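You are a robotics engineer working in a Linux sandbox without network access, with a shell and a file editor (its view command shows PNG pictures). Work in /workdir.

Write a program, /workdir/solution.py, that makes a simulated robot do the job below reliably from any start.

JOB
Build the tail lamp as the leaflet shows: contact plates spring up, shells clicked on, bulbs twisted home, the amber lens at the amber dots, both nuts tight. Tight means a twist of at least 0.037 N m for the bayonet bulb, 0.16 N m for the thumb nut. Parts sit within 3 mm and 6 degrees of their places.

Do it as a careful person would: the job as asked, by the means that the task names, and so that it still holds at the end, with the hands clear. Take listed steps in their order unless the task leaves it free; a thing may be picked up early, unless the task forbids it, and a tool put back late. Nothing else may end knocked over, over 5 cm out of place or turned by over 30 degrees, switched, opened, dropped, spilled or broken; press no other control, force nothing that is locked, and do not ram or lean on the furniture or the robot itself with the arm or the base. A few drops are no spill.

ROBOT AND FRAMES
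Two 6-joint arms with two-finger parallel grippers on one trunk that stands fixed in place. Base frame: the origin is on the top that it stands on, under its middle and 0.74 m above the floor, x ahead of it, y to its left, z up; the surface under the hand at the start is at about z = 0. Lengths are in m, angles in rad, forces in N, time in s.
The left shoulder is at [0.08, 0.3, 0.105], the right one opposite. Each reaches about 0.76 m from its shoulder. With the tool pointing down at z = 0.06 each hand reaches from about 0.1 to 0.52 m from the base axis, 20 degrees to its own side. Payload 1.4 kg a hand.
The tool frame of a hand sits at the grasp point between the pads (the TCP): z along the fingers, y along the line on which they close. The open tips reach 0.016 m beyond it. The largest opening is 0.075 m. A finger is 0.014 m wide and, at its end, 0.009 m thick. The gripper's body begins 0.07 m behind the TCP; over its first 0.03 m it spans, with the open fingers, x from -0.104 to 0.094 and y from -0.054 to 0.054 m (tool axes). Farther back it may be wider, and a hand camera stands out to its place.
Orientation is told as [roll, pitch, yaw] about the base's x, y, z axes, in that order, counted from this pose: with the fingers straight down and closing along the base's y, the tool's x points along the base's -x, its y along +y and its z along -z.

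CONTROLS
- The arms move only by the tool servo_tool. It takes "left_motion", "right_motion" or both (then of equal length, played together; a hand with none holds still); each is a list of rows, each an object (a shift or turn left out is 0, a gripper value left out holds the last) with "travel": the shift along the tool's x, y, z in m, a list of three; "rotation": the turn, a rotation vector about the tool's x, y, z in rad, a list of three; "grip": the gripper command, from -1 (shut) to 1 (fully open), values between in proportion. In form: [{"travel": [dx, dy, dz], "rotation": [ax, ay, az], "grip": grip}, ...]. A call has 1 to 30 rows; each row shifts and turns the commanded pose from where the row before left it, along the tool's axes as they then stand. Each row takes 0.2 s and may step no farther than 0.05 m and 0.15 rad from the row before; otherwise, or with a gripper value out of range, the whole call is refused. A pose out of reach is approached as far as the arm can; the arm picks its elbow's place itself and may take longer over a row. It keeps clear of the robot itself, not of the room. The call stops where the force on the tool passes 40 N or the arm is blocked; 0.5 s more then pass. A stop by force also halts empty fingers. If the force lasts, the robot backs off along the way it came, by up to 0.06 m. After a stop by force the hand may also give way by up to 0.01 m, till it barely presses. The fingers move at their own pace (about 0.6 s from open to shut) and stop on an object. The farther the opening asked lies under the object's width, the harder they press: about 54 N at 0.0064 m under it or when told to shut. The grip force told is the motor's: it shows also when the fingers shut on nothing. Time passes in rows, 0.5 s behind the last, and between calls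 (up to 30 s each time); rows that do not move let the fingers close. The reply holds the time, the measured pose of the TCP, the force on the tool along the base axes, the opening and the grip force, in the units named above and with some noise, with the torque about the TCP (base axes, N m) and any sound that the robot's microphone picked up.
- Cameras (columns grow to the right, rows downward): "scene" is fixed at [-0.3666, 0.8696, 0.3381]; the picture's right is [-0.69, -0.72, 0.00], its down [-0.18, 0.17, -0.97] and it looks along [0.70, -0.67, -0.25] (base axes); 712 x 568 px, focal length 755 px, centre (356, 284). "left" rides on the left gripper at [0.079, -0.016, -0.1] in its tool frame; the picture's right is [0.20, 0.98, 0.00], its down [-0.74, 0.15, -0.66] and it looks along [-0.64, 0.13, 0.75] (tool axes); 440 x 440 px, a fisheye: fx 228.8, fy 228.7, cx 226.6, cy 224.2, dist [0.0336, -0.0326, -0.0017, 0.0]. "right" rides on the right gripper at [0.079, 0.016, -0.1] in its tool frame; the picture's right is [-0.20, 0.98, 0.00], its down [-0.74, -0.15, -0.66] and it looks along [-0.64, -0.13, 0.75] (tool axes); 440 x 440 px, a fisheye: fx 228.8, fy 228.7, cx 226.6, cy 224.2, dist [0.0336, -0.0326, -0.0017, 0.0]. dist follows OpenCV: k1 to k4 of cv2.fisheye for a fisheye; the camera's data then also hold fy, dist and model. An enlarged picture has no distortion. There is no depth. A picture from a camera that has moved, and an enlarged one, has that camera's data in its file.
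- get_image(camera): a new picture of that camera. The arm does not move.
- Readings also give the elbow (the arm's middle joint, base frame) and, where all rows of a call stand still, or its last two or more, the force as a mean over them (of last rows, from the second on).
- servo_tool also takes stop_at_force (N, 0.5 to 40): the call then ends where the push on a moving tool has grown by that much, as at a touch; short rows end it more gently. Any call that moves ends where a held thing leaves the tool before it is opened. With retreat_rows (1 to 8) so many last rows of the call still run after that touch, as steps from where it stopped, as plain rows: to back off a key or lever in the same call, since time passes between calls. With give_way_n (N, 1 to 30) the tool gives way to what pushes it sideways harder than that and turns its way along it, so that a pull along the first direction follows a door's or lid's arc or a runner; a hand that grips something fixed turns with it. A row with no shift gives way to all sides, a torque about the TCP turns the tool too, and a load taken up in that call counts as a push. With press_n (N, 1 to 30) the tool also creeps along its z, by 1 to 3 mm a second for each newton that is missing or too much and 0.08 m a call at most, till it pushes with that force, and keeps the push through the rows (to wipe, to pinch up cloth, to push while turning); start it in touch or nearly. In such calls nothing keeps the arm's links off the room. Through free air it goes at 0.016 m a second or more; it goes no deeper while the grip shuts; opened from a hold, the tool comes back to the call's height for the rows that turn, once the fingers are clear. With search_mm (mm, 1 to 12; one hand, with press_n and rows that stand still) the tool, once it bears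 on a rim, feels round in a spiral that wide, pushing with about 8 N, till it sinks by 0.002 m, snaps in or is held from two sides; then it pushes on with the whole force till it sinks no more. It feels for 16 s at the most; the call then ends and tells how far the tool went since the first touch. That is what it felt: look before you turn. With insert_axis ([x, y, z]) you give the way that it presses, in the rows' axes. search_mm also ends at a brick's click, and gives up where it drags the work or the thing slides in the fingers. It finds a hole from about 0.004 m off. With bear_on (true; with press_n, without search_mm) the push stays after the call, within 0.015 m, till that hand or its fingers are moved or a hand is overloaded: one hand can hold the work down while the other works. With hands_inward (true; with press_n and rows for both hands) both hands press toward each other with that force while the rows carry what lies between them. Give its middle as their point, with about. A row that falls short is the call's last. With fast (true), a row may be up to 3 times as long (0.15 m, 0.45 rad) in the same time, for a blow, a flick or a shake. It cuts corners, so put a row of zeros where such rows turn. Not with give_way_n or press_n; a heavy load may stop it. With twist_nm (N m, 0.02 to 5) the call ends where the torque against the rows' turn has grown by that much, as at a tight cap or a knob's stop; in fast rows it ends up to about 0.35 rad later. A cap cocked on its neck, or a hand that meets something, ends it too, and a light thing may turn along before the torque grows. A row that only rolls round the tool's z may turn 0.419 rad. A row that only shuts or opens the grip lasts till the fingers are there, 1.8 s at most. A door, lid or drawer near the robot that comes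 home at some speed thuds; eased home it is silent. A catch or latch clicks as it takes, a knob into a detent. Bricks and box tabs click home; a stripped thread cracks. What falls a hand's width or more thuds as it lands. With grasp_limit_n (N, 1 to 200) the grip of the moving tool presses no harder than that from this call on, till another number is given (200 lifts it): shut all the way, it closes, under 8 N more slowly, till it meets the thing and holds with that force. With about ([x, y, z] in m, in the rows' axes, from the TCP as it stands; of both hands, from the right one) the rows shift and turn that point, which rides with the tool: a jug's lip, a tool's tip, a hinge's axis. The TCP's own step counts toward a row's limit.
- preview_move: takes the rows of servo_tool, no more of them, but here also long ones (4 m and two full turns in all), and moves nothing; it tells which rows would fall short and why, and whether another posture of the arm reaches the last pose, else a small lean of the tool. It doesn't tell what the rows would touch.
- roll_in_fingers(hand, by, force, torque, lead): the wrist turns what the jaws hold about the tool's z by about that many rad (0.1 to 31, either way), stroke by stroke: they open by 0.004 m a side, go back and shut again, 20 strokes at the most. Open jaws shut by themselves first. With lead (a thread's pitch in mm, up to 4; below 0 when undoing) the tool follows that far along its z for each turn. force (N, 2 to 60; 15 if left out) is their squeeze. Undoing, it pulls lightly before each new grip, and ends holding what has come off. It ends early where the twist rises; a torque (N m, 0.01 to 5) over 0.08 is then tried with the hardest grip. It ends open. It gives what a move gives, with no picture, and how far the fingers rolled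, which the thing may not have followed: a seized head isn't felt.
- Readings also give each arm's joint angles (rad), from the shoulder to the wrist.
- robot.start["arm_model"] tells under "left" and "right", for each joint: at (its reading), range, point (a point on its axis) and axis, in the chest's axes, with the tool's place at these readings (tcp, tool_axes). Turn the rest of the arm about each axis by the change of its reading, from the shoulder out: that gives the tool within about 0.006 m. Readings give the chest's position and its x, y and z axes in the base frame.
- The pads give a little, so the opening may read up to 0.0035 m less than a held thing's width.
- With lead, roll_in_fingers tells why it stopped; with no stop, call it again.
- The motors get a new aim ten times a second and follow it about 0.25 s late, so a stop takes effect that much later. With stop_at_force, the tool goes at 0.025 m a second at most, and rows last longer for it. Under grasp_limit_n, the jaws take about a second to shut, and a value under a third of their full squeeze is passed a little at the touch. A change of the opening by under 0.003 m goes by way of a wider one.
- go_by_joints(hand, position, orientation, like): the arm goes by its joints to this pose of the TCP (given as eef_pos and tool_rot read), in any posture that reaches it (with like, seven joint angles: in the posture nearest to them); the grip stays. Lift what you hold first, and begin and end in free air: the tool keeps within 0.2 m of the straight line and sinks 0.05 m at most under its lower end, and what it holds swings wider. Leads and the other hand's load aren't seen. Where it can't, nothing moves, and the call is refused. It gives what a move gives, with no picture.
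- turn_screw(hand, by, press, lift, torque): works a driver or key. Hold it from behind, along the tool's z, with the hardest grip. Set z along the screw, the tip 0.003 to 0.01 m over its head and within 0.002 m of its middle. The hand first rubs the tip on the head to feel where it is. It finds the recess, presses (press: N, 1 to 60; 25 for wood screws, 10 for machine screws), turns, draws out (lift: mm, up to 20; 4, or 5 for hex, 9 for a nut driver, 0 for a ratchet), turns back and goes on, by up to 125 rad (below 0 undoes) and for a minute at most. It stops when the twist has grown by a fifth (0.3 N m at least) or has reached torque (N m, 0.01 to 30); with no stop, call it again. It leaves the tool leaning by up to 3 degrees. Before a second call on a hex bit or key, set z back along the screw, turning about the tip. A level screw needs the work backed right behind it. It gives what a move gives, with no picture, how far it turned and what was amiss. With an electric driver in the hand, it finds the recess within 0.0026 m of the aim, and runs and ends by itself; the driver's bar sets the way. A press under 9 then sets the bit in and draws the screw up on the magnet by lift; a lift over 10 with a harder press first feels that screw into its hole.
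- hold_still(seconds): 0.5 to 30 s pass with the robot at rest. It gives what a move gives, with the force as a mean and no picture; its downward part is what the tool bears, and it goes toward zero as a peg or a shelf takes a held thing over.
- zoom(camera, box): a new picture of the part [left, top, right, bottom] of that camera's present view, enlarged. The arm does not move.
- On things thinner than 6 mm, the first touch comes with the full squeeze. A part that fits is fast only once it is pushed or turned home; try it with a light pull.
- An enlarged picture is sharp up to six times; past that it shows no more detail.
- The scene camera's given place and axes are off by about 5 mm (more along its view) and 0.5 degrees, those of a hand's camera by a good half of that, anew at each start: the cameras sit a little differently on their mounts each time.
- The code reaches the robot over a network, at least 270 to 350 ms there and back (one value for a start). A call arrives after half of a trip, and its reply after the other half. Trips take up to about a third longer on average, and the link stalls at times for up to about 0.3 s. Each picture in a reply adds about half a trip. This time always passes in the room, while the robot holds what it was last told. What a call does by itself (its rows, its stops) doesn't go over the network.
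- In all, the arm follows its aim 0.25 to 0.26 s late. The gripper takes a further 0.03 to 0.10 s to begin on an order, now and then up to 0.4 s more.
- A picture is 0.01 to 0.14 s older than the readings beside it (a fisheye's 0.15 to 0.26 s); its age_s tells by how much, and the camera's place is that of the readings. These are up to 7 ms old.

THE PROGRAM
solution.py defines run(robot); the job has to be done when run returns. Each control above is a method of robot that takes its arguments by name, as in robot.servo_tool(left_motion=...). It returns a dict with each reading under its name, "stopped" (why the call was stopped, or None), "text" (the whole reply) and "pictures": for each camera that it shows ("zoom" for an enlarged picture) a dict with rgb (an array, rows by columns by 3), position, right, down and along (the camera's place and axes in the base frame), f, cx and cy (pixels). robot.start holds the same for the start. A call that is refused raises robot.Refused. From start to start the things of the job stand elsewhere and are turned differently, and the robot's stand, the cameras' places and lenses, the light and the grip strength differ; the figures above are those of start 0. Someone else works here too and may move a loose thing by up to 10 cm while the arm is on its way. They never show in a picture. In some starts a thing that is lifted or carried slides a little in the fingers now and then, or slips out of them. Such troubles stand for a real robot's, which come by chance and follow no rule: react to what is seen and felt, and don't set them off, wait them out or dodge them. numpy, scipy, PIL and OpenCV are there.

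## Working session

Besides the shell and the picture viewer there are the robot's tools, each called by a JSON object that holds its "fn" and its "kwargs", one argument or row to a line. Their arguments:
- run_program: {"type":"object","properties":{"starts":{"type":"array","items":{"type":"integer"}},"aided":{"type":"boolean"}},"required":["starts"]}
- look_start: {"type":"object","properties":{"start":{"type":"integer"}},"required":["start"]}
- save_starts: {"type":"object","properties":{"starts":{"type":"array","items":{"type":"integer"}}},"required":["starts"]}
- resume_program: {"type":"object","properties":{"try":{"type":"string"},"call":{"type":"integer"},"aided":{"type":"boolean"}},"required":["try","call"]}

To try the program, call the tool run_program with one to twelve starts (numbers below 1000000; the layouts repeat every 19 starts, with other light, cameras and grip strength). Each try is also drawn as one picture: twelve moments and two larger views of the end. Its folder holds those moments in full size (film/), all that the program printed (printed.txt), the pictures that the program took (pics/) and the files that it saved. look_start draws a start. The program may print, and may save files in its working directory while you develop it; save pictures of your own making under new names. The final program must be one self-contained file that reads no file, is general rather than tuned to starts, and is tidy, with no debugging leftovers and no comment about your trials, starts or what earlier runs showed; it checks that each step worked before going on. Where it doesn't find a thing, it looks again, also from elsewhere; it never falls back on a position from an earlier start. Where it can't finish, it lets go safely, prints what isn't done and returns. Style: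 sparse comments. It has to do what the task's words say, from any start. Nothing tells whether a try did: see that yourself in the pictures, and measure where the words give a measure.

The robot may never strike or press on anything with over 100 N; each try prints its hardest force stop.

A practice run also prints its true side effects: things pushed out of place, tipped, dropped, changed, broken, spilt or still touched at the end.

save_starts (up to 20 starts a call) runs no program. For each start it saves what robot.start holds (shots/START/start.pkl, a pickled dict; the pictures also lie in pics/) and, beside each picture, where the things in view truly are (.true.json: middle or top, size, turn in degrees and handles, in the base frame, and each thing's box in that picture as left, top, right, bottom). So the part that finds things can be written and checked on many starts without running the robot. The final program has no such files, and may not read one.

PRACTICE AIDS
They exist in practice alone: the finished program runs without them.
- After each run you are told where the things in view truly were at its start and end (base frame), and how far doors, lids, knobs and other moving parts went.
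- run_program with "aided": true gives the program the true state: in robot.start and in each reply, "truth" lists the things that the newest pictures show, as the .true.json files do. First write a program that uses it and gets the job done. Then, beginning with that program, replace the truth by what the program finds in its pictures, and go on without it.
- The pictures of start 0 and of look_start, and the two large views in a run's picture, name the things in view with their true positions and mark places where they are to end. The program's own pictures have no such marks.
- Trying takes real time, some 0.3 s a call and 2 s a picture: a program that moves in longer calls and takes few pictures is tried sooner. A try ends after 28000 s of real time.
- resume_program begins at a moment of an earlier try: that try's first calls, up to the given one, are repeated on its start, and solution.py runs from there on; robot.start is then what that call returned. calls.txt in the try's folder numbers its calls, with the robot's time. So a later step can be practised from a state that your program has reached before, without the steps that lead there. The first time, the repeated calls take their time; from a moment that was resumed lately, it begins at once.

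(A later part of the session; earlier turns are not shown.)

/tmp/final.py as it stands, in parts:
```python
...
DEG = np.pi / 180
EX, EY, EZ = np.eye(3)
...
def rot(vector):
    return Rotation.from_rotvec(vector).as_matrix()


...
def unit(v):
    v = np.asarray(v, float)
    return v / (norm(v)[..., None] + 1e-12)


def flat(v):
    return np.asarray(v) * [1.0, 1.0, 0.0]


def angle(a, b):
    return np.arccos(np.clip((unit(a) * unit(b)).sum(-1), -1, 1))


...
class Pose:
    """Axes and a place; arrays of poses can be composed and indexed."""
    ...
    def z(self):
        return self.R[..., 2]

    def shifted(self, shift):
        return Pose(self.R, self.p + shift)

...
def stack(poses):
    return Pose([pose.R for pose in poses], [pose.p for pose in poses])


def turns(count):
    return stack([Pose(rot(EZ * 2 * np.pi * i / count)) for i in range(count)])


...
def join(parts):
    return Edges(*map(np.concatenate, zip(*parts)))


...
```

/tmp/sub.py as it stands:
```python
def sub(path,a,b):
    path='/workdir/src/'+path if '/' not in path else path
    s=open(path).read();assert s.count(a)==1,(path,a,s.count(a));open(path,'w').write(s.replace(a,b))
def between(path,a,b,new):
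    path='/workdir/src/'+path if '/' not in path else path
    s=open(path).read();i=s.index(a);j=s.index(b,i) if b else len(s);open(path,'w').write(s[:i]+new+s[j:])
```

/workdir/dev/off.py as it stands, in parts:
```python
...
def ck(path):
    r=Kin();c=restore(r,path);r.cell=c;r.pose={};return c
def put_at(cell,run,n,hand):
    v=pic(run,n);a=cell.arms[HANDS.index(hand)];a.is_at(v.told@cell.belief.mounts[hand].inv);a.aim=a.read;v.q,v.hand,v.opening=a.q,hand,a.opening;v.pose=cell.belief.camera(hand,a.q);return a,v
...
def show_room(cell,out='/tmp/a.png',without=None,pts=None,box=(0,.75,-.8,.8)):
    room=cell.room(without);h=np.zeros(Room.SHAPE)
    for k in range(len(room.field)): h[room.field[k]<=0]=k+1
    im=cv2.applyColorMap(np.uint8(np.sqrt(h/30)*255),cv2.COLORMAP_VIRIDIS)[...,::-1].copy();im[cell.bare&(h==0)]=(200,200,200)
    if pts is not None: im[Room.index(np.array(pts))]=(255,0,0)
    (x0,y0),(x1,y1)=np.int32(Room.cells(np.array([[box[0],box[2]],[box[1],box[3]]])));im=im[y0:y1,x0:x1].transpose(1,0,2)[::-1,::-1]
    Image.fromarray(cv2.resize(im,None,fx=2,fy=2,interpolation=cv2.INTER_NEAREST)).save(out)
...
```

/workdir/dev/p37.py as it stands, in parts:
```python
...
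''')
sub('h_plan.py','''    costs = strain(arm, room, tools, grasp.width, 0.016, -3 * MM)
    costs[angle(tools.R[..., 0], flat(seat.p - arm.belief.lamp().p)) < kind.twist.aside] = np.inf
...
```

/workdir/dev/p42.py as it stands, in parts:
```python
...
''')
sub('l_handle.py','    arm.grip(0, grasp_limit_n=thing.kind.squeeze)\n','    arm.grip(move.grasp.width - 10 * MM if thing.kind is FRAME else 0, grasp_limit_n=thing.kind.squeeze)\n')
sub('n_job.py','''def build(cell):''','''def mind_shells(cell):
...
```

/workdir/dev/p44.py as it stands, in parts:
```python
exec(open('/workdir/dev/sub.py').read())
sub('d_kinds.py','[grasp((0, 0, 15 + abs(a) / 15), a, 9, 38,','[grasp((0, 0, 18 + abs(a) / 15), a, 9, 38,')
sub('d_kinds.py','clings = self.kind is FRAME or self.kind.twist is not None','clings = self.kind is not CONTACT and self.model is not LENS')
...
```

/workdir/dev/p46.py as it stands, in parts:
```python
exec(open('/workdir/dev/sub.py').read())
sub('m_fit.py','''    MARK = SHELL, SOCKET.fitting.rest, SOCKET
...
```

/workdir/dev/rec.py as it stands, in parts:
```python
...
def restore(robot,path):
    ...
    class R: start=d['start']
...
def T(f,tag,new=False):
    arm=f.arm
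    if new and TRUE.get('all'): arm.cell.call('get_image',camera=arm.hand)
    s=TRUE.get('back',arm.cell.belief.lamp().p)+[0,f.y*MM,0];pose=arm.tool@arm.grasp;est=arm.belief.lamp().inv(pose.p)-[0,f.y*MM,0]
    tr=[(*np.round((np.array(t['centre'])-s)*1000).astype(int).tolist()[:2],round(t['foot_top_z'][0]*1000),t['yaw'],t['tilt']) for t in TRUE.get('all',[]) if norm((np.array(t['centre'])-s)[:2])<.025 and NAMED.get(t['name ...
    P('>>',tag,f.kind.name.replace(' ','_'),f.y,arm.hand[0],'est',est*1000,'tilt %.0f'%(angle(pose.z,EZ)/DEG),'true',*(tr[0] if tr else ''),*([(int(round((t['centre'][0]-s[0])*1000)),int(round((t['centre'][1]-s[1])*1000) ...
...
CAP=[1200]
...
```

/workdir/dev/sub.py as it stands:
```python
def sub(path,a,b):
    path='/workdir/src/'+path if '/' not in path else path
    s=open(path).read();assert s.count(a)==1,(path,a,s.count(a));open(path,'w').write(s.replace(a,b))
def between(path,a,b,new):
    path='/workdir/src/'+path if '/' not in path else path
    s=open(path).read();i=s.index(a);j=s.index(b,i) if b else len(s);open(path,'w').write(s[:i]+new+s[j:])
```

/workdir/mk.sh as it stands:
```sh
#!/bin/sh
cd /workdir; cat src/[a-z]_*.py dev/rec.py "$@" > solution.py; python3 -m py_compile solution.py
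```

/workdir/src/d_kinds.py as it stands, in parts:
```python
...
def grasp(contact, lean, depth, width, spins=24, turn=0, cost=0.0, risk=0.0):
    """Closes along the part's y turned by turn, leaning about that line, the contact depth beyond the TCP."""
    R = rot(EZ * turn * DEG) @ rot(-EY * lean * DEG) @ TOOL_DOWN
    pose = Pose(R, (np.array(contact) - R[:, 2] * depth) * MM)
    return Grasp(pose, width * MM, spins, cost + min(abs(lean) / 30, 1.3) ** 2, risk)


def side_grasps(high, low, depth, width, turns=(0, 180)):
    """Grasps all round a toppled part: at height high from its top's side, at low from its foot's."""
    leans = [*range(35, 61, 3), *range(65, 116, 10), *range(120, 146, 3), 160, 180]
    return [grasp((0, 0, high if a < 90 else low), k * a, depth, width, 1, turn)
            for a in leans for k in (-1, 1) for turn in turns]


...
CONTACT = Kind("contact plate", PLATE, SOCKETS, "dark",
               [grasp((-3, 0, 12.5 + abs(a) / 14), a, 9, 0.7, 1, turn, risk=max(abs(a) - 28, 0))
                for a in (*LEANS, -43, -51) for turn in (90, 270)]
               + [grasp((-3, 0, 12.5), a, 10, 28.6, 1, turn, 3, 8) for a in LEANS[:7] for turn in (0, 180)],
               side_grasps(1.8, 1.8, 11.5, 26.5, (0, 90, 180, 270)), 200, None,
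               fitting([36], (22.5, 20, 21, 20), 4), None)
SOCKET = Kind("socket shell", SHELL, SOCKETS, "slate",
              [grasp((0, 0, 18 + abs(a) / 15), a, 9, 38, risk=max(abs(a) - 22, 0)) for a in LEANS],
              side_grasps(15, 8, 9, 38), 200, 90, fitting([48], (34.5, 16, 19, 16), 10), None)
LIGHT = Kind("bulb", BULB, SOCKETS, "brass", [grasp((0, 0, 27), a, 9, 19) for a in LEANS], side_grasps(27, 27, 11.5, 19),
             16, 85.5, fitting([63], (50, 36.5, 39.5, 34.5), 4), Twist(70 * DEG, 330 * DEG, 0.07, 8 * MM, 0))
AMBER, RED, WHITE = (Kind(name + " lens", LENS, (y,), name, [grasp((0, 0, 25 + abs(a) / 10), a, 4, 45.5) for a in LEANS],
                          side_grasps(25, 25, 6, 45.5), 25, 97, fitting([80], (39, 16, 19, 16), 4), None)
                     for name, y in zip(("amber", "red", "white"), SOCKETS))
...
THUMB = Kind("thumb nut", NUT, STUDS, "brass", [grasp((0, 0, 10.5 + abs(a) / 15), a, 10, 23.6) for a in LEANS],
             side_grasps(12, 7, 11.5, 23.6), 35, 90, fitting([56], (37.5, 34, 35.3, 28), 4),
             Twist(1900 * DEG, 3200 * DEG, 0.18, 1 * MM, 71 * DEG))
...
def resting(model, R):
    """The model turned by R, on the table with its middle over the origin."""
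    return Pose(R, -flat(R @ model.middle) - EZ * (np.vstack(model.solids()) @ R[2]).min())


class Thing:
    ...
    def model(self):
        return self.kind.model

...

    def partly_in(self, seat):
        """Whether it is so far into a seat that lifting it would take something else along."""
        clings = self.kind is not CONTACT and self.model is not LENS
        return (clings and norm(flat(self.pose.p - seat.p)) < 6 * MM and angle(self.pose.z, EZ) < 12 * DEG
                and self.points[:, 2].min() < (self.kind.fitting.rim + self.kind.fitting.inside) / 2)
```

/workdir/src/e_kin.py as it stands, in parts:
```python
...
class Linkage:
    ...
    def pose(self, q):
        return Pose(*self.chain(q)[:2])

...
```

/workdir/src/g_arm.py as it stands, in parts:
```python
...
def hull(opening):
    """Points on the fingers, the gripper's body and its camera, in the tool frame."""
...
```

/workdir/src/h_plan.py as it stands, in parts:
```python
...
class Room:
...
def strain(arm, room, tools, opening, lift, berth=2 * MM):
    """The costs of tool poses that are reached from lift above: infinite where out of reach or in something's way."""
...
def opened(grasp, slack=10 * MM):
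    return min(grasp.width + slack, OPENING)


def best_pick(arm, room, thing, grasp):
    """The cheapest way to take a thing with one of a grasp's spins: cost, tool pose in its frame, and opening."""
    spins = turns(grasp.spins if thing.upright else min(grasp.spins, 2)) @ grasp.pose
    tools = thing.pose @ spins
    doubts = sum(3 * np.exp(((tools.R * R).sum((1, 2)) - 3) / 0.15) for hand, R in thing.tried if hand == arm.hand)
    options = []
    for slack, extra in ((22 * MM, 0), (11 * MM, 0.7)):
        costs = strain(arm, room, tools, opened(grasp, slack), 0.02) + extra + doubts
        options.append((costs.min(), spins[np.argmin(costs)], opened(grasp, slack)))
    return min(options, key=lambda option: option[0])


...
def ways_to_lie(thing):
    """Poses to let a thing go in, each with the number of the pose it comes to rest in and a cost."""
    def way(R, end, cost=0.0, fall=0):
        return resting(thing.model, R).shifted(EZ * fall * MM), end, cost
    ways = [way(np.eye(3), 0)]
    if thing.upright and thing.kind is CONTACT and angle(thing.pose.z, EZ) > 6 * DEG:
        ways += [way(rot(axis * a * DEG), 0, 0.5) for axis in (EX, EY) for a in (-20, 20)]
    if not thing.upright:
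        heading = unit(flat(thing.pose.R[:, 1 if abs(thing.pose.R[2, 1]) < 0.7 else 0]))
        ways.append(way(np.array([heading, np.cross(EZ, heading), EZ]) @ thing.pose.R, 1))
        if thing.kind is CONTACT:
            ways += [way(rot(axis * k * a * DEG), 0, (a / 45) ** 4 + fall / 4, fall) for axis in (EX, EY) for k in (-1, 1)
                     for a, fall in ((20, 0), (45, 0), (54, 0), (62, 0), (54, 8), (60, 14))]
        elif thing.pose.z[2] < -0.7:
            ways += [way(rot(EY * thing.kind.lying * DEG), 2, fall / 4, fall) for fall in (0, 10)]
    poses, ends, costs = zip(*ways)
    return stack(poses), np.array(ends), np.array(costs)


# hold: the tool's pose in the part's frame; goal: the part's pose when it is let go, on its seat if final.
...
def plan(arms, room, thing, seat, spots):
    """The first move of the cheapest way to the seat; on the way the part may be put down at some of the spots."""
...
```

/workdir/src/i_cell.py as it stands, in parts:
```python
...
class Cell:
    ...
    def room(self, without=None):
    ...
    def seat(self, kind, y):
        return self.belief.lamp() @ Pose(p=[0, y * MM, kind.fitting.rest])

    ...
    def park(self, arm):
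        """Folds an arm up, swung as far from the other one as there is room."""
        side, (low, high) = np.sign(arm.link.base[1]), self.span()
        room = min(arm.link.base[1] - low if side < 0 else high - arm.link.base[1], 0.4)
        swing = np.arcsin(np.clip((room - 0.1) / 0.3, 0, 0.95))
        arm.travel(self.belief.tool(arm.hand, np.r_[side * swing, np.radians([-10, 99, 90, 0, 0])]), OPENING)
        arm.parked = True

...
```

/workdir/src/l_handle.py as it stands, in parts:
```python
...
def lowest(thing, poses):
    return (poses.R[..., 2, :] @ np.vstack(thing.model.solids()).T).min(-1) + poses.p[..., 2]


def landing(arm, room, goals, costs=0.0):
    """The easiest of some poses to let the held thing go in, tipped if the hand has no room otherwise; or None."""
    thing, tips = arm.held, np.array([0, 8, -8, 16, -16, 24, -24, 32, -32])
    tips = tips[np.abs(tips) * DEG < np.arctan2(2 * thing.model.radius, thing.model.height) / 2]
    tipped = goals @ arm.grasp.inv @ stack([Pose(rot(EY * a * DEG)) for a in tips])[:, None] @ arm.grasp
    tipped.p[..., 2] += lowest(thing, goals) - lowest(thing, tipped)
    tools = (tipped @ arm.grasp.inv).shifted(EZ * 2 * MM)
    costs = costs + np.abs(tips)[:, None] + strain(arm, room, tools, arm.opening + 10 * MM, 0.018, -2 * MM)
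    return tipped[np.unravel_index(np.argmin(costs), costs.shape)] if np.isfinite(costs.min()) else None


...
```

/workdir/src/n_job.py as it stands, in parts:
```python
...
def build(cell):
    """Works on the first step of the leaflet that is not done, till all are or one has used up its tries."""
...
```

```bash
cd /workdir; cat dev/dv.py; cat > dev/m109.py <<'EOF'
# for each kind: which side grasps allow which ways (best over spots), as lean ranges
exec(open('/workdir/dev/off.py').read())
c=ck('040_start131/ck_nut125.pkl');t=[t for t in c.things if t.kind is THUMB and t.seat is None][0]
c.things=[t];room=c.room(t);a=c.arms[1]
spots=np.array([[.33,-.27,0],[.42,-.25,0],[.36,-.33,0]])
for kind in (THUMB,SOCKET,LIGHT,RED):
  t.kind=kind;print(kind.name)
  for tilt in (0,12,22,kind.lying,kind.lying+12,180):
    places=stack([Pose(p=s) for s in spots])[:,None]@turns(18)@resting(kind.model,rot(EY*tilt*DEG))
    ok={}
    for g in kind.side_grasps:
        if strain(a,room,places@g.pose,opened(g),.02).min()<3:
            lean=np.degrees(np.arctan2(g.pose.z[0],-g.pose.z[2]));ok.setdefault(int(round(g.pose.R[1,1])),[]).append(int(round(lean)))
    print('  ',tilt,{k:sorted(v) for k,v in ok.items()})
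EOF
time python3 dev/m109.py
```

```text
import os
import sys,pickle,glob,json
from PIL import Image
for _f in sorted(glob.glob('/workdir/src/[a-y]_*.py')): exec(compile(open(_f).read(),_f,'exec'))
np.set_printoptions(linewidth=200,suppress=True,precision=2)
def rpy(r): return Rotation.from_euler('xyz',r).as_matrix()@TOOL_DOWN
_M={}
def load(run,name):
    if run not in _M: _M[run]=pickle.load(open(f'/workdir/runs/{run}/meta.pkl','rb'))
    m=_M[run][name];v=View(dict(m,rgb=np.array(Image.open(f'/workdir/runs/{run}/{name}.png').convert('RGB'))));v.st=m['st'];return v
def draw(v,items,k=1.5,gamma=.7,crop=None):
    im=cv2.resize((255*(v.rgb/255)**gamma).astype('uint8'),None,fx=k,fy=k,interpolation=cv2.INTER_CUBIC)
    for it in items:
        U=in_picture(v,*it)[1] if isinstance(it,tuple) else it
        for u in U:
            if np.abs(u).max()<3000: cv2.circle(im,tuple(np.round(((u+.5)*k-.5)*16).astype(int).tolist()),10,(255,0,255),-1,cv2.LINE_AA,4)
    return im
def label(im,t): cv2.putText(im,str(t),(3,14),0,.45,(255,255,0),1,cv2.LINE_AA);return im
def tile(ims,cols,out='/tmp/a.png'):
    h=max(i.shape[0] for i in ims);w=max(i.shape[1] for i in ims);W=np.zeros((h*((len(ims)+cols-1)//cols),w*cols,3),'uint8')
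    for j,i in enumerate(ims): W[j//cols*h:j//cols*h+i.shape[0],j%cols*w:j%cols*w+i.shape[1]]=i
    Image.fromarray(W).save(out)
def calib(make,g,obs,free,sig=1.0,iters=(6,5,4,3,3,2,2),report=True):
    """obs: list of [views,pose,prior,mean]; refines model parameters g[free] by scoring edge offsets."""
    g0=dict(g);g=dict(g)
    for L in iters:
        H=np.eye(len(free))/sig**2;b=np.array([(g0[a]-g[a]) for a in free])/sig**2
        for o in obs:
            views,pose,prior,mean=o[:4];mk=lambda g:make(g,*o[4:]);m=mk(g)
            f=fit_edges(views,m,pose,prior,L,mean);o[1]=pose=f.pose;A=np.zeros((6+len(free),)*2);c=np.zeros(6+len(free));A[:6,:6]=prior;c[:6]=-prior@pose.minus(mean)
            for v in views:
                P,u,n,ch=in_picture(v,m,pose)
                if len(u)<5: continue
                off,s=find_edges(v,m,u,n,ch,L)
                sl=np.column_stack([((v.pixels(P+e*1e-5)-u)*n).sum(1) for e in np.eye(3)])*1e5;J=[sl,np.cross(P-pose.p,sl)]
                for a in free:
                    u2=in_picture(v,mk(dict(g,**{a:g[a]+1e-3})),pose)[1]
                    d=u2[np.argmin(norm(u[:,None]-u2[None]),1)]-u;d[norm(d)>.05]=0
                    J.append((d*n).sum(1)[:,None]*1e3)
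                J=np.hstack(J);w=(s>0)/(1+(off/(L/3))**2)**2/1.0
                A+=J.T@(J*w[:,None]);c+=J.T@(w*off)
            S=A[6:,:6]@np.linalg.inv(A[:6,:6]);H+=A[6:,6:]-S@A[:6,6:];b+=c[6:]-S@c[:6];o.append if 0 else None
            o_share=f.share
        for a,x in zip(free,np.linalg.solve(H,b)): g[a]+=x
    if report: print({a:round(float(g[a]),2) for a in g})
    return g
MODELS=dict(shell=SHELL,lens=LENS,bulb=BULB,nut=NUT,stud=STUD,Plate=PLATE,Bezel=BEZEL,Lamp=LAMP)
def pic(run,n):
    if not os.path.exists(f'/workdir/runs/{run}/calls.txt'):
        L=[l.split() for l in open(f'/workdir/runs/{run}/log.txt') if l.split() and l.split()[0].isdigit()];mv={int(l[0]) for l in L if len(l)>1 and l[1] in('l','r','sync')};calls=[i for i in range(1,9999) if i not in mv]
        fs=[x for x in sorted(glob.glob(f'/workdir/runs/{run}/pics/*.png'),key=lambda x:int(x.split('/')[-1].split('_')[0])) if not x.split('/')[-1].startswith('000')];f=fs[calls.index(n)]
        return View(dict(json.load(open(f[:-4]+'.json')),rgb=np.array(Image.open(f).convert('RGB'))))
    calls=[int(l.split()[0]) for l in open(f'/workdir/runs/{run}/calls.txt') if l.split()[-1] in('zoom','get_image')]
    fs=[x for x in sorted(glob.glob(f'/workdir/runs/{run}/pics/*.png'),key=lambda x:int(x.split('/')[-1].split('_')[0]))];f=fs[calls.index(n)-len(calls)]
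    return View(dict(json.load(open(f[:-4]+'.json')),rgb=np.array(Image.open(f).convert('RGB'))))
def case(path):
    run=path.split('/')[-3];n,name=path.split('/')[-1][:-4].split('_');d=pickle.load(open(path,'rb'));v=pic(run,int(n));v.pose=Pose(d[0],d[1])
    v.hidden=np.unpackbits(d[6])[:v.hidden.size].reshape(v.hidden.shape);v.n=int(n)
    return v,MODELS.get(name),Pose(d[2],d[3]),Pose(d[4],d[5]),d[7],d[8],d[9]
SC=np.array([MM]*3+[DEG]*3)
thumb nut
   0 {1: [35, 38, 41, 44, 47, 50], -1: [-50, -47, -44, -41, -38, -35]}
   12 {-1: [-38, -35, 35, 38, 41, 44], 1: [35, 38, 41, 44, 47, 50, 53, 56, 59]}
   22 {-1: [35, 38, 41, 44, 47, 50, 53, 56], 1: [35, 38, 41, 44, 47, 50, 53, 56, 59, 65]}
   90 {-1: [41, 44, 47, 50, 53, 56, 59, 65, 75, 85, 95, 105, 115, 120], 1: [65, 75, 85, 95, 105, 115, 120, 123, 126, 129, 132, 135, 138]}
   102 {-1: [53, 56, 59, 65, 75, 85, 95, 105, 115, 120, 123, 126, 129, 132], 1: [75, 85, 95, 105, 115, 120, 123, 126, 129, 132, 135, 138, 141, 144]}
   180 {1: [-180, -160, -144, 160, 180], -1: [-180, -160, 144, 160, 180]}
socket shell
   0 {1: [35, 38, 41, 44, 47, 50], -1: [-50, -47, -44, -41, -38, -35]}
   12 {-1: [-41, -38, -35, 35, 38, 41, 44, 47, 50], 1: [35, 38, 41, 44, 47, 50, 53, 56, 59, 65]}
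   22 {-1: [35, 38, 41, 44, 47, 50, 53, 56, 59], 1: [35, 38, 41, 44, 47, 50, 53, 56, 59, 65, 75]}
   90 {-1: [38, 41, 44, 47, 50, 53, 56, 59, 65, 75, 85, 95, 105, 115, 120, 123, 126, 129], 1: [53, 56, 59, 65, 75, 85, 95, 105, 115, 120, 123, 126, 129, 132, 135, 138, 141]}
   102 {-1: [50, 53, 56, 59, 65, 75, 85, 95, 105, 115, 120, 123, 126, 129, 132, 135, 138, 141, 144], 1: [65, 75, 85, 95, 105, 115, 120, 123, 126, 129, 132, 135, 138, 141, 144]}
   180 {1: [-180, -160, -144, -141, -138, -135, -132, -129, -126, 138, 141, 144, 160, 180], -1: [-180, -160, -144, -141, -138, 126, 129, 132, 135, 138, 141, 144, 160, 180]}
bulb
   0 {1: [-44, -41, -38, -35, 35, 38, 41, 44, 47, 50, 53, 56], -1: [-56, -53, -50, -47, -44, -41, -38, -35, 35, 38, 41, 44]}
   12 {-1: [-44, -41, -38, -35, 35, 38, 41, 44, 47, 50, 53, 56], 1: [35, 38, 41, 44, 47, 50, 53, 56, 59, 65]}
   22 {-1: [-35, 35, 38, 41, 44, 47, 50, 53, 56, 59, 65], 1: [35, 38, 41, 44, 47, 50, 53, 56, 59, 65, 75]}
   85.5 {-1: [38, 41, 44, 47, 50, 53, 56, 59, 65, 75, 85, 95, 105], 1: [59, 65, 75, 85, 95, 105, 115, 120, 123, 126, 129, 132, 135]}
   97.5 {-1: [50, 53, 56, 59, 65, 75, 85, 95, 105, 115, 120, 123], 1: [75, 85, 95, 105, 115, 120, 123, 126, 129, 132, 135, 138, 141, 144]}
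   180 {1: [-180, -160, -144, -141, -138, -135, -132, 160, 180], -1: [-180, -160, 132, 135, 138, 141, 144, 160, 180]}
red lens
   0 {1: [-41, -38, -35, 35, 38, 41, 44, 47, 50, 53], -1: [-53, -50, -47, -44, -41, -38, -35, 35, 38, 41]}
   12 {-1: [-44, -41, -38, -35, 35, 38, 41, 44, 47, 50, 53, 56], 1: [35, 38, 41, 44, 47, 50, 53, 56, 59, 65]}
   22 {-1: [-35, 35, 38, 41, 44, 47, 50, 53, 56, 59, 65], 1: [35, 38, 41, 44, 47, 50, 53, 56, 59, 65, 75]}
   97 {-1: [44, 47, 50, 53, 56, 59, 65, 75, 85, 95, 105, 115, 120, 123, 126, 129, 132, 135, 138], 1: [56, 59, 65, 75, 85, 95, 105, 115, 120, 123, 126, 129, 132, 135, 138, 141, 144]}
   109 {-1: [56, 59, 65, 75, 85, 95, 105, 115, 120, 123, 126, 129, 132, 135, 138, 141, 144], 1: [75, 85, 95, 105, 115, 120, 123, 126, 129, 132, 135, 138, 141, 144, 160]}
   180 {1: [-180, -160, -144, -141, -138, -135, -132, -129, -126, -123, 132, 135, 138, 141, 144, 160, 180], -1: [-180, -160, -144, -141, -138, -135, -132, 123, 126, 129, 132, 135, 138, 141, 144, 160, 180]}
real	0m16.968s
user	0m15.840s
sys	0m0.427s
```

```bash
cd /workdir; cat > dev/p47.py <<'EOF'
exec(open('/workdir/dev/sub.py').read())
sub('h_plan.py','''    spins = turns(grasp.spins if thing.upright else min(grasp.spins, 2)) @ grasp.pose
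''','''    on_end = thing.kind.lying and abs(thing.pose.z[2]) > 0.7
    spins = turns(24 if on_end else min(grasp.spins, 2)) @ grasp.pose
''')
sub('h_plan.py','''        elif thing.pose.z[2] < -0.7:
            ways += [way(rot(EY * thing.kind.lying * DEG), 2, fall / 4, fall) for fall in (0, 10)]
''','''        else:
            if thing.pose.z[2] < -0.7:
                ways += [way(rot(EY * (thing.kind.lying + a) * DEG), 2, a / 8 + fall / 4, fall)
                         for a, fall in ((0, 0), (12, 0), (12, 8))]
            ways += [way(rot(EY * a * DEG), 0, abs(a) / 8) for a in (-22, -14, 14, 22) if thing.rights_itself(a * DEG)]
''')
sub('d_kinds.py','''    def partly_in(self, seat):''','''    def rights_itself(self, tilt):
        return np.abs(tilt) < np.arctan2(2 * self.model.radius, self.model.height) / 2

    def partly_in(self, seat):''')
sub('l_handle.py','''    tips = tips[np.abs(tips) * DEG < np.arctan2(2 * thing.model.radius, thing.model.height) / 2]
''','''    tips = tips[thing.rights_itself(tips * DEG)]
''')
sub('d_kinds.py','side_grasps(12, 7, 11.5, 23.6)','side_grasps(12, 6, 11.5, 23.6)')
EOF
python3 dev/p47.py; cat > dev/m108.py <<'EOF'
exec(open('/workdir/dev/off.py').read())
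import time
c=ck('040_start131/ck_nut125.pkl');t=[t for t in c.things if t.kind is THUMB and t.seat is None][0]
c.things=[t]
room=c.room(t)
for kind in (THUMB,SOCKET,LIGHT,RED,CONTACT):
  if len(sys.argv)>1 and kind.name.split()[-1] not in sys.argv: continue
  for name,R in (('down',rot(EX*np.pi)),('lying',rot(EY*(kind.lying or 90)*DEG))):
   if kind in (LIGHT,RED) and name=='down' or kind is CONTACT and name=='lying': continue
   for yaw,place in ((1.5,[.30,-.27,0]),(0,[.298,-.0486,0]),(4,[.3,.42,0])):
    t.kind=kind;seat=c.seat(kind,kind.places[-1]);t0=time.time()
    t.pose=Pose(rot(EZ*yaw),place)@resting(kind.model,R);t.sure=True
    o=[]
    for step in range(5):
        m=plan(c.arms,room,t,seat,c.spots(room,t))
        o.append('%.1f %s lean %d>%d tilt %d z %.0f%s'%(m.cost,m.arm.hand[0],angle((t.pose@m.hold).z,-EZ)/DEG,angle((m.goal@m.hold).z,-EZ)/DEG,angle(m.goal.z,EZ)/DEG,lowest(t,m.goal)*1000,' F'*m.final))
        if m.final or not np.isfinite(m.cost): break
        t.pose=m.goal.shifted(-EZ*lowest(t,m.goal))
        if t.upright or kind is CONTACT and t.pose.z[2]>0: t.pose=Pose(p=flat(t.pose.p))
        elif kind.lying and abs(t.pose.z[2])<.5:
            h=unit(flat(t.pose.z));t.pose=Pose(rot(EZ*np.arctan2(h[1],h[0])),flat(t.middle))@resting(kind.model,rot(EY*kind.lying*DEG))
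    print(kind.name,name,' | '.join(o),'%.0fs'%(time.time()-t0),flush=True)
EOF
export OMP_NUM_THREADS=1; (python3 dev/m108.py nut bulb lens > /tmp/o1 2>&1 &  python3 dev/m108.py shell plate > /tmp/o2 2>&1; wait); cat /tmp/o1 /tmp/o2
```

```text
thumb nut down 18.6 r lean 48>30 tilt 101 z 0 | 9.7 r lean 46>30 tilt 14 z -0 | 1.0 l lean 0>0 tilt 0 z 28 F 15s
thumb nut down 19.1 r lean 48>30 tilt 101 z 0 | 9.5 l lean 46>30 tilt 14 z -0 | 0.9 l lean 0>0 tilt 0 z 28 F 16s
thumb nut down 18.4 l lean 48>30 tilt 101 z 0 | 9.3 l lean 46>30 tilt 14 z -0 | 0.7 l lean 0>0 tilt 0 z 28 F 15s
thumb nut lying 9.9 l lean 49>27 tilt 14 z 0 | 1.0 l lean 0>0 tilt 0 z 28 F 7s
thumb nut lying 18.0 l lean 25>25 tilt 89 z -0 | 9.5 r lean 46>30 tilt 14 z -0 | 0.9 l lean 0>0 tilt 0 z 28 F 13s
thumb nut lying 9.3 l lean 46>30 tilt 14 z -0 | 0.7 l lean 0>0 tilt 0 z 28 F 6s
bulb lying 7.3 l lean 47>38 tilt 0 z -0 | 0.5 l lean 0>0 tilt 0 z 34 F 5s
bulb lying 14.7 l lean 19>19 tilt 85 z -0 | 6.9 r lean 47>38 tilt 0 z -0 | 0.8 l lean 0>0 tilt 0 z 34 F 10s
bulb lying 6.8 l lean 47>38 tilt 0 z -0 | 0.5 l lean 0>0 tilt 0 z 34 F 6s
red lens lying 8.3 r lean 32>51 tilt 14 z -0 | 0.2 l lean 0>0 tilt 0 z 16 F 7s
red lens lying 16.0 r lean 8>8 tilt 96 z 0 | 8.1 l lean 47>36 tilt 14 z 0 | 0.2 l lean 0>0 tilt 0 z 16 F 13s
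red lens lying 8.0 l lean 47>36 tilt 14 z 0 | 0.2 l lean 0>0 tilt 0 z 16 F 6s
socket shell down 15.0 r lean 42>48 tilt 90 z -0 | 8.6 l lean 31>45 tilt 14 z 0 | 0.4 r lean 10>10 tilt 0 z 16 F 16s
socket shell down 15.6 r lean 42>48 tilt 90 z 0 | 8.5 r lean 31>45 tilt 14 z 0 | 0.4 r lean 10>10 tilt 0 z 16 F 16s
socket shell down 15.5 l lean 39>51 tilt 89 z 0 | 8.4 l lean 31>45 tilt 14 z 0 | 0.2 l lean 0>0 tilt 0 z 16 F 16s
socket shell lying 8.4 r lean 31>45 tilt 14 z 0 | 0.4 r lean 10>10 tilt 0 z 16 F 8s
socket shell lying 11.8 r lean 15>53 tilt 22 z -0 | 0.2 l lean 0>0 tilt 0 z 16 F 8s
socket shell lying 8.1 l lean 49>27 tilt 14 z 0 | 0.2 l lean 0>0 tilt 0 z 16 F 7s
contact plate down inf l lean 179>0 tilt 0 z 20 F 26s
contact plate down inf l lean 179>0 tilt 0 z 20 F 25s
contact plate down inf l lean 179>0 tilt 0 z 20 F 24s
```

```bash
cd /workdir; grep -n "class Plate" -A36 src/c_models.py; cat > dev/m110.py <<'EOF'
exec(open('/workdir/dev/off.py').read())
c=ck('040_start131/ck_nut125.pkl');t=[t for t in c.things if t.kind is THUMB and t.seat is None][0]
c.things=[t];room=c.room(t);a=c.arms[1]
spots=np.array([[.33,-.27,0],[.42,-.25,0],[.36,-.33,0]])
kind=t.kind=CONTACT
for ax,tilt in [(EY,x) for x in (0,20,45,54,62,110,125,140,160,180,-160,-140,-125)]+[(EX,x) for x in (45,54,62,125,140,160)]:
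    places=stack([Pose(p=s) for s in spots])[:,None]@turns(18)@resting(kind.model,rot(ax*tilt*DEG))
    ok={}
    for i,g in enumerate(kind.side_grasps):
        if strain(a,room,places@g.pose,opened(g),.02).min()<3:
            leans = [*range(35, 61, 3), *range(65, 116, 10), *range(120, 146, 3), 160, 180]
            ok.setdefault((i%4)*90,[]).append(leans[i//8]*(-1,1)[i//4%2])
    print('xy'[int(ax[1])],tilt,{k:(min(v),max(v),len(v)) if len(v)>4 else sorted(v) for k,v in ok.items()})
EOF
time python3 dev/m110.py
```

```text
95:class Plate(Model):
96-    """The contact plate: a black disc with copper rivets and an upright T-shaped spring in the plane x = -3."""
97-    radius, height, middle, scale = 13.25 * MM, 14.2 * MM, EZ * 3 * MM, 0.978
98-    disc = Round([(12.95, 0), (13.25, 0.5), (13.25, 2.8), (12.4, 3.6)], [(2.5, 3.6)], change=DARKER)
99-    rivets = np.array([[8.57 * np.cos(a), 8.57 * np.sin(a), 0] for a in np.radians([130, 85, 41, -65, -115])])
100-    spring = np.array([(-3, k * y, z) for k in (-1, 1) for y, z in ((2.75, 3.6), (14.3, 11.1), (14.3, 14.2))]) * MM
101-
102-    def hides(self, points, eye):
103-        """Whether the disc or the spring lies between the points and the eye."""
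104-        a, ray = points / MM, (eye - points) / MM + 1e-9
105-        at_spring = a + ray * (-3 - a[:, :1]) / ray[:, :1]
106-        at_disc = a + ray * (1.8 - a[:, 2:]) / ray[:, 2:]
107-        y, z = np.abs(at_spring[:, 1]), at_spring[:, 2]
108-        behind_spring = (a[:, 0] + 3) * np.sign(ray[:, 0]) < -0.6
109-        behind_disc = (a[:, 2] - 1.8) * np.sign(ray[:, 2]) < -1.9
110-        return (behind_spring & (z > 3.6) & (z < 14.6) & (y < np.where(z > 10.7, 14.7, 3.1))
111-                | behind_disc & (norm(at_disc[:, :2]) < 13.5))
112-
113-    def edges(self, eye):
114-        rim = self.disc.edges(eye)
115-        parts = [select(rim, (norm(rim.points[:, :2]) > 10 * MM) & (rim.points[:, 1] < 12.5 * MM))]
116-        face = np.sign(eye[0] / MM + 3) * np.sign(eye[2] / MM - 12) * 0.35
117-        parts.append(line((-3 - face, -14.3, 14.2), (-3 - face, 14.3, 14.2), 20, EZ))
118-        for k in (-1, 1):
119-            parts += [line((-3 + face, k * 3, 11.1), (-3 + face, k * 14.3, 11.1), 8, -EZ),
120-                      line((-3, k * 14.3, 11.1), (-3, k * 14.3, 14.2), 4, k * EY),
121-                      line((-3, k * 2.75, 5), (-3, k * 2.75, 11), 6, k * EY)]
122-        if eye[2] > 0:
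123-            parts += [circle(self.rivets[0] + EZ * 4.2, 2.35, 20, COPPER), line((-10.8, -2, 3.6), (-10.8, 2, 3.6), 8, -EX, -DARKER)]
124-            parts += [circle(centre + EZ * 3.7, 1.95, 20, COPPER) for centre in self.rivets[1:]]
125-            parts += [line((-10.8, k * 2.75, 3.6), (-5, k * 2.75, 3.6), 8, k * EY, -DARKER) for k in (-1, 1)]
126-        else:
127-            parts += [circle(centre - EZ * 0.1, 2.0, 20, COPPER) for centre in self.rivets]
128-        edges = join(parts)
129-        return select(edges, ~self.hides(edges.points, eye))
130-
131-    def solids(self):
y 0 {}
y 20 {}
y 45 {180: (-65, -35, 10), 0: (35, 95, 13)}
y 54 {180: (-85, -35, 12), 0: (35, 105, 14)}
y 62 {180: (-85, -35, 12), 0: (35, 105, 14)}
y 110 {180: (-141, -59, 15), 0: (85, 160, 14)}
y 125 {180: (-144, -75, 14), 0: (95, 160, 13)}
y 140 {180: (-160, -95, 13), 0: (-180, 180, 13)}
y 160 {180: (-180, 180, 13), 0: (-180, 180, 9)}
y 180 {0: (-180, 180, 10), 90: (-180, 180, 10), 180: (-180, 180, 10), 270: (-180, 180, 10)}
y -160 {0: (-180, 180, 13), 180: (-180, 180, 10)}
y -140 {0: (-160, -95, 13), 180: (-180, 180, 13)}
y -125 {0: (-144, -75, 14), 180: (95, 160, 13)}
x 45 {90: (-65, -35, 10), 270: (35, 95, 13)}
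x 54 {90: (-85, -35, 12), 270: (35, 105, 14)}
x 62 {90: (-85, -35, 12), 270: (35, 105, 14)}
x 125 {90: (-160, -75, 15), 270: (85, 160, 14)}
x 140 {90: (-180, 180, 15), 270: (-180, 180, 14)}
x 160 {90: (-180, 180, 13), 270: (-180, 180, 12), 0: [-180, -160, 160, 180], 180: [-180, -160, 160, 180]}
real	0m22.949s
user	0m22.229s
sys	0m0.450s
```

```bash
cd /workdir; cat dev/x14.py; sed -n 700,705p runs/040_start131/calls.txt; grep -n "checkpoint nut125" runs/040_start131/log.txt; sed -n 369,387p runs/040_start131/log.txt | cut -c1-200; sed -n 473,484p runs/040_start131/log.txt | cut -c1-200
```

```text
def run(robot):
    cell=restore(robot,'021_start2/ck_nutturned.pkl');arm=cell.arms[1];s=Seat(arm,-125,arm.tool@arm.grasp)
    for i in range(4):
        r=cell.call('roll_in_fingers',hand='right',by=(10,31,31,3)[i],force=15,torque=(.25,.25,.25,.6)[i],lead=1.0);T(s,'rolled');P(arm.q/DEG,r['right_joint angles'])
700 1773.7 s go_by_joints
701 1775.0 s servo_tool
702 1776.9 s servo_tool
703 1783.9 s servo_tool
704 1785.6 s servo_tool
705 1785.9 s get_image
1179:702 == checkpoint nut125 cpu 313
230 ## take bulb [243.3 -47.8   9. ] tilt 86 right cost 9.4 lean 41 ('to', array([ 276., -108.,    0.]), 0)
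231   l 24 t525 [114.5 478.7 127.5] F [1 4 3] Tz0.06 w74.6   
232   r 1 t527 [ 233.1 -346.5  129.9] F [0 0 0] Tz-0.01 w40.9   
233   r 17 t532 [232.5 -62.1  51.9] F [ 0 -1  2] Tz-0.09 w40.9   
234    fit bulb 0.56 65 [253.6 -28.8   9.8] d [ 0.8  3.4  2.  -1.3  0.7 -2. ]
235   r 5 t534 [233.  -59.9  29.9] F [ 0 -1  3] Tz0.10 w40.9   
236    fit bulb 0.58 51 [255.3 -27.7   9.3] d [ 1.7  1.1 -0.5  0.4 -0.4 -0.2]
237   r 5 t537 [234.5 -56.6  20.5] F [ 0 -2  2] Tz0.05 w40.9   
238   r 3 t539 [237.1 -55.9  20.8] F [-4 -4 -1] Tz-0.11 w40.9   
239   r 1 t542 [236.7 -55.1  21.1] F [-1 -2 -1] Tz-0.08 w17.2 {'grasp_limit_n': 16}  
240   r 6 t544 [239.  -53.6  43.7] F [-3 -1 -2] Tz-0.06 w17.2   
241    fit bulb 0.91 41 [259.  -25.2  32.6] d [ 0.1 -0.8 -0.9  0.3 -0.3 -0.9]
242   r 23 t550 [ 266.9 -102.    52.8] F [ 1 -1  3] Tz-0.05 w17.2   
243    fit bulb 0.85 39 [ 274.5 -105.6   17.6] d [-0.   0.1 -0.4  0.2  0.2  0. ]
244   r 5 t553 [ 270.5 -103.7   44.5] F [-2  0  8] Tz-0.09 w17.2   
245   r 20 t558 [ 272.  -103.3   46.7] F [-1 -2  0] Tz0.05 w17.2 {'press_n': 3}  
246   sync r [ 271.9 -103.3   46.8]  
247   r 1 t560 [ 271.8 -103.2   46.9] F [0 1 0] Tz0.00 w30.8   
248   r 7 t563 [ 273.6 -103.2   83.2] F [ 0  3 -2] Tz-0.04 w30.8   
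304 ## examine bulb [ 278.9 -109.3   29.9] 1.00
305   l 13 t708 [115.6 473.7 126.1] F [2 4 2] Tz0.07 w31.1   
306   l 1 t710 [115.8 474.  126. ] F [ 0 -1  1] Tz0.03 w74.8   
307   r 12 t714 [ 276.9 -107.1  106.5] F [-3 -3 -1] Tz0.02 w74.7   
309    fit bulb 0.20 32 [ 271.9 -103.6   -0.4] d [-3.6 -3.3 -0.4  0.2 -0.  -0. ]
309    fit nut 0.26 37 [ 273.6 -100.8   -2.8] d [-2.7 -1.1 -2.8  0.1  0.1  0. ]
309    fit bulb 0.61 106 [ 283.3 -102.8    6.5] d [-0.5  1.7 -0.9  0.1  0.2  4.5]
309    fit bulb 0.22 38 [ 283.5 -102.9    8.6] d [-1.1 -0.6  1.2  0.   0.1 -3.2]
309    fit nut 0.29 67 [275.5 -99.1  13.6] d [-0.7  0.7 -1.3  0.3  0.1 -0. ]
309    fit nut 0.33 61 [278.7 -93.7  11. ] d [ 0.3  0.8 -0.1  0.2 -0.1  2.8]
309    recognised bulb 0.61 (array([ 283.3, -102.8,    6.5]), 85)
309 ## take bulb [266.8 -95.    8.9] tilt 85 left cost 7.6 lean 38 ('to', array([195., 150.,  -0.]), 0)
```

```bash
cd /workdir; cat > dev/x41.py <<'EOF'
def run(robot):
    global ST
    ST=131
    cell=restore(robot,'040_start131/ck_nut125.pkl')
    for t in cell.things:
        if t.kind is THUMB and t.seat is None: t.sure=False
    CAP[0]=1000
    try: build(cell)
    except (Failed,Budget) as e: print('Stopped',e)
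    for arm in cell.arms:
        if not arm.parked: cell.park(arm)
EOF
./mk.sh dev/x41.py; cat > dev/m111.py <<'EOF'
exec(open('/workdir/dev/off.py').read())
c=ck('040_start131/ck_shell66.pkl')
a,v=put_at(c,'040_start131',243,'right');T=a.tool;T=T.shifted(np.array([.2705,-.1037,.0445])-T.p);pts=T(hull(.0172));i=np.argsort(pts[:,2])[:40]
print(np.round(pts[i]*1000).astype(int).tolist())
blk=np.array([[.21+x,-.125+y,0] for x in (-.018,.018) for y in (-.068,.068)])
show_room(c,pts=np.vstack([pts[pts[:,2]<.035],blk]),box=(0,.6,-.45,.45))
EOF
python3 dev/m111.py
```

```text
[[266, -78, 20], [260, -85, 20], [249, -98, 21], [243, -105, 21], [260, -67, 22], [252, -77, 22], [241, -90, 23], [232, -100, 23], [210, 8, 24], [254, -57, 24], [243, -70, 24], [186, -21, 24], [232, -83, 24], [175, -35, 25], [221, -96, 25], [150, -64, 25], [246, -45, 27], [233, -61, 27], [222, -74, 27], [286, -94, 27], [226, -14, 27], [280, -101, 28], [208, -90, 28], [269, -114, 28], [206, -38, 28], [263, -121, 28], [195, -51, 29], [239, -32, 29], [174, -76, 29], [222, -52, 29], [288, -96, 30], [211, -65, 30], [275, -85, 30], [194, -85, 30], [265, -122, 30], [213, 16, 31], [253, -112, 31], [205, 7, 31], [197, -3, 31], [189, -12, 31]]
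```

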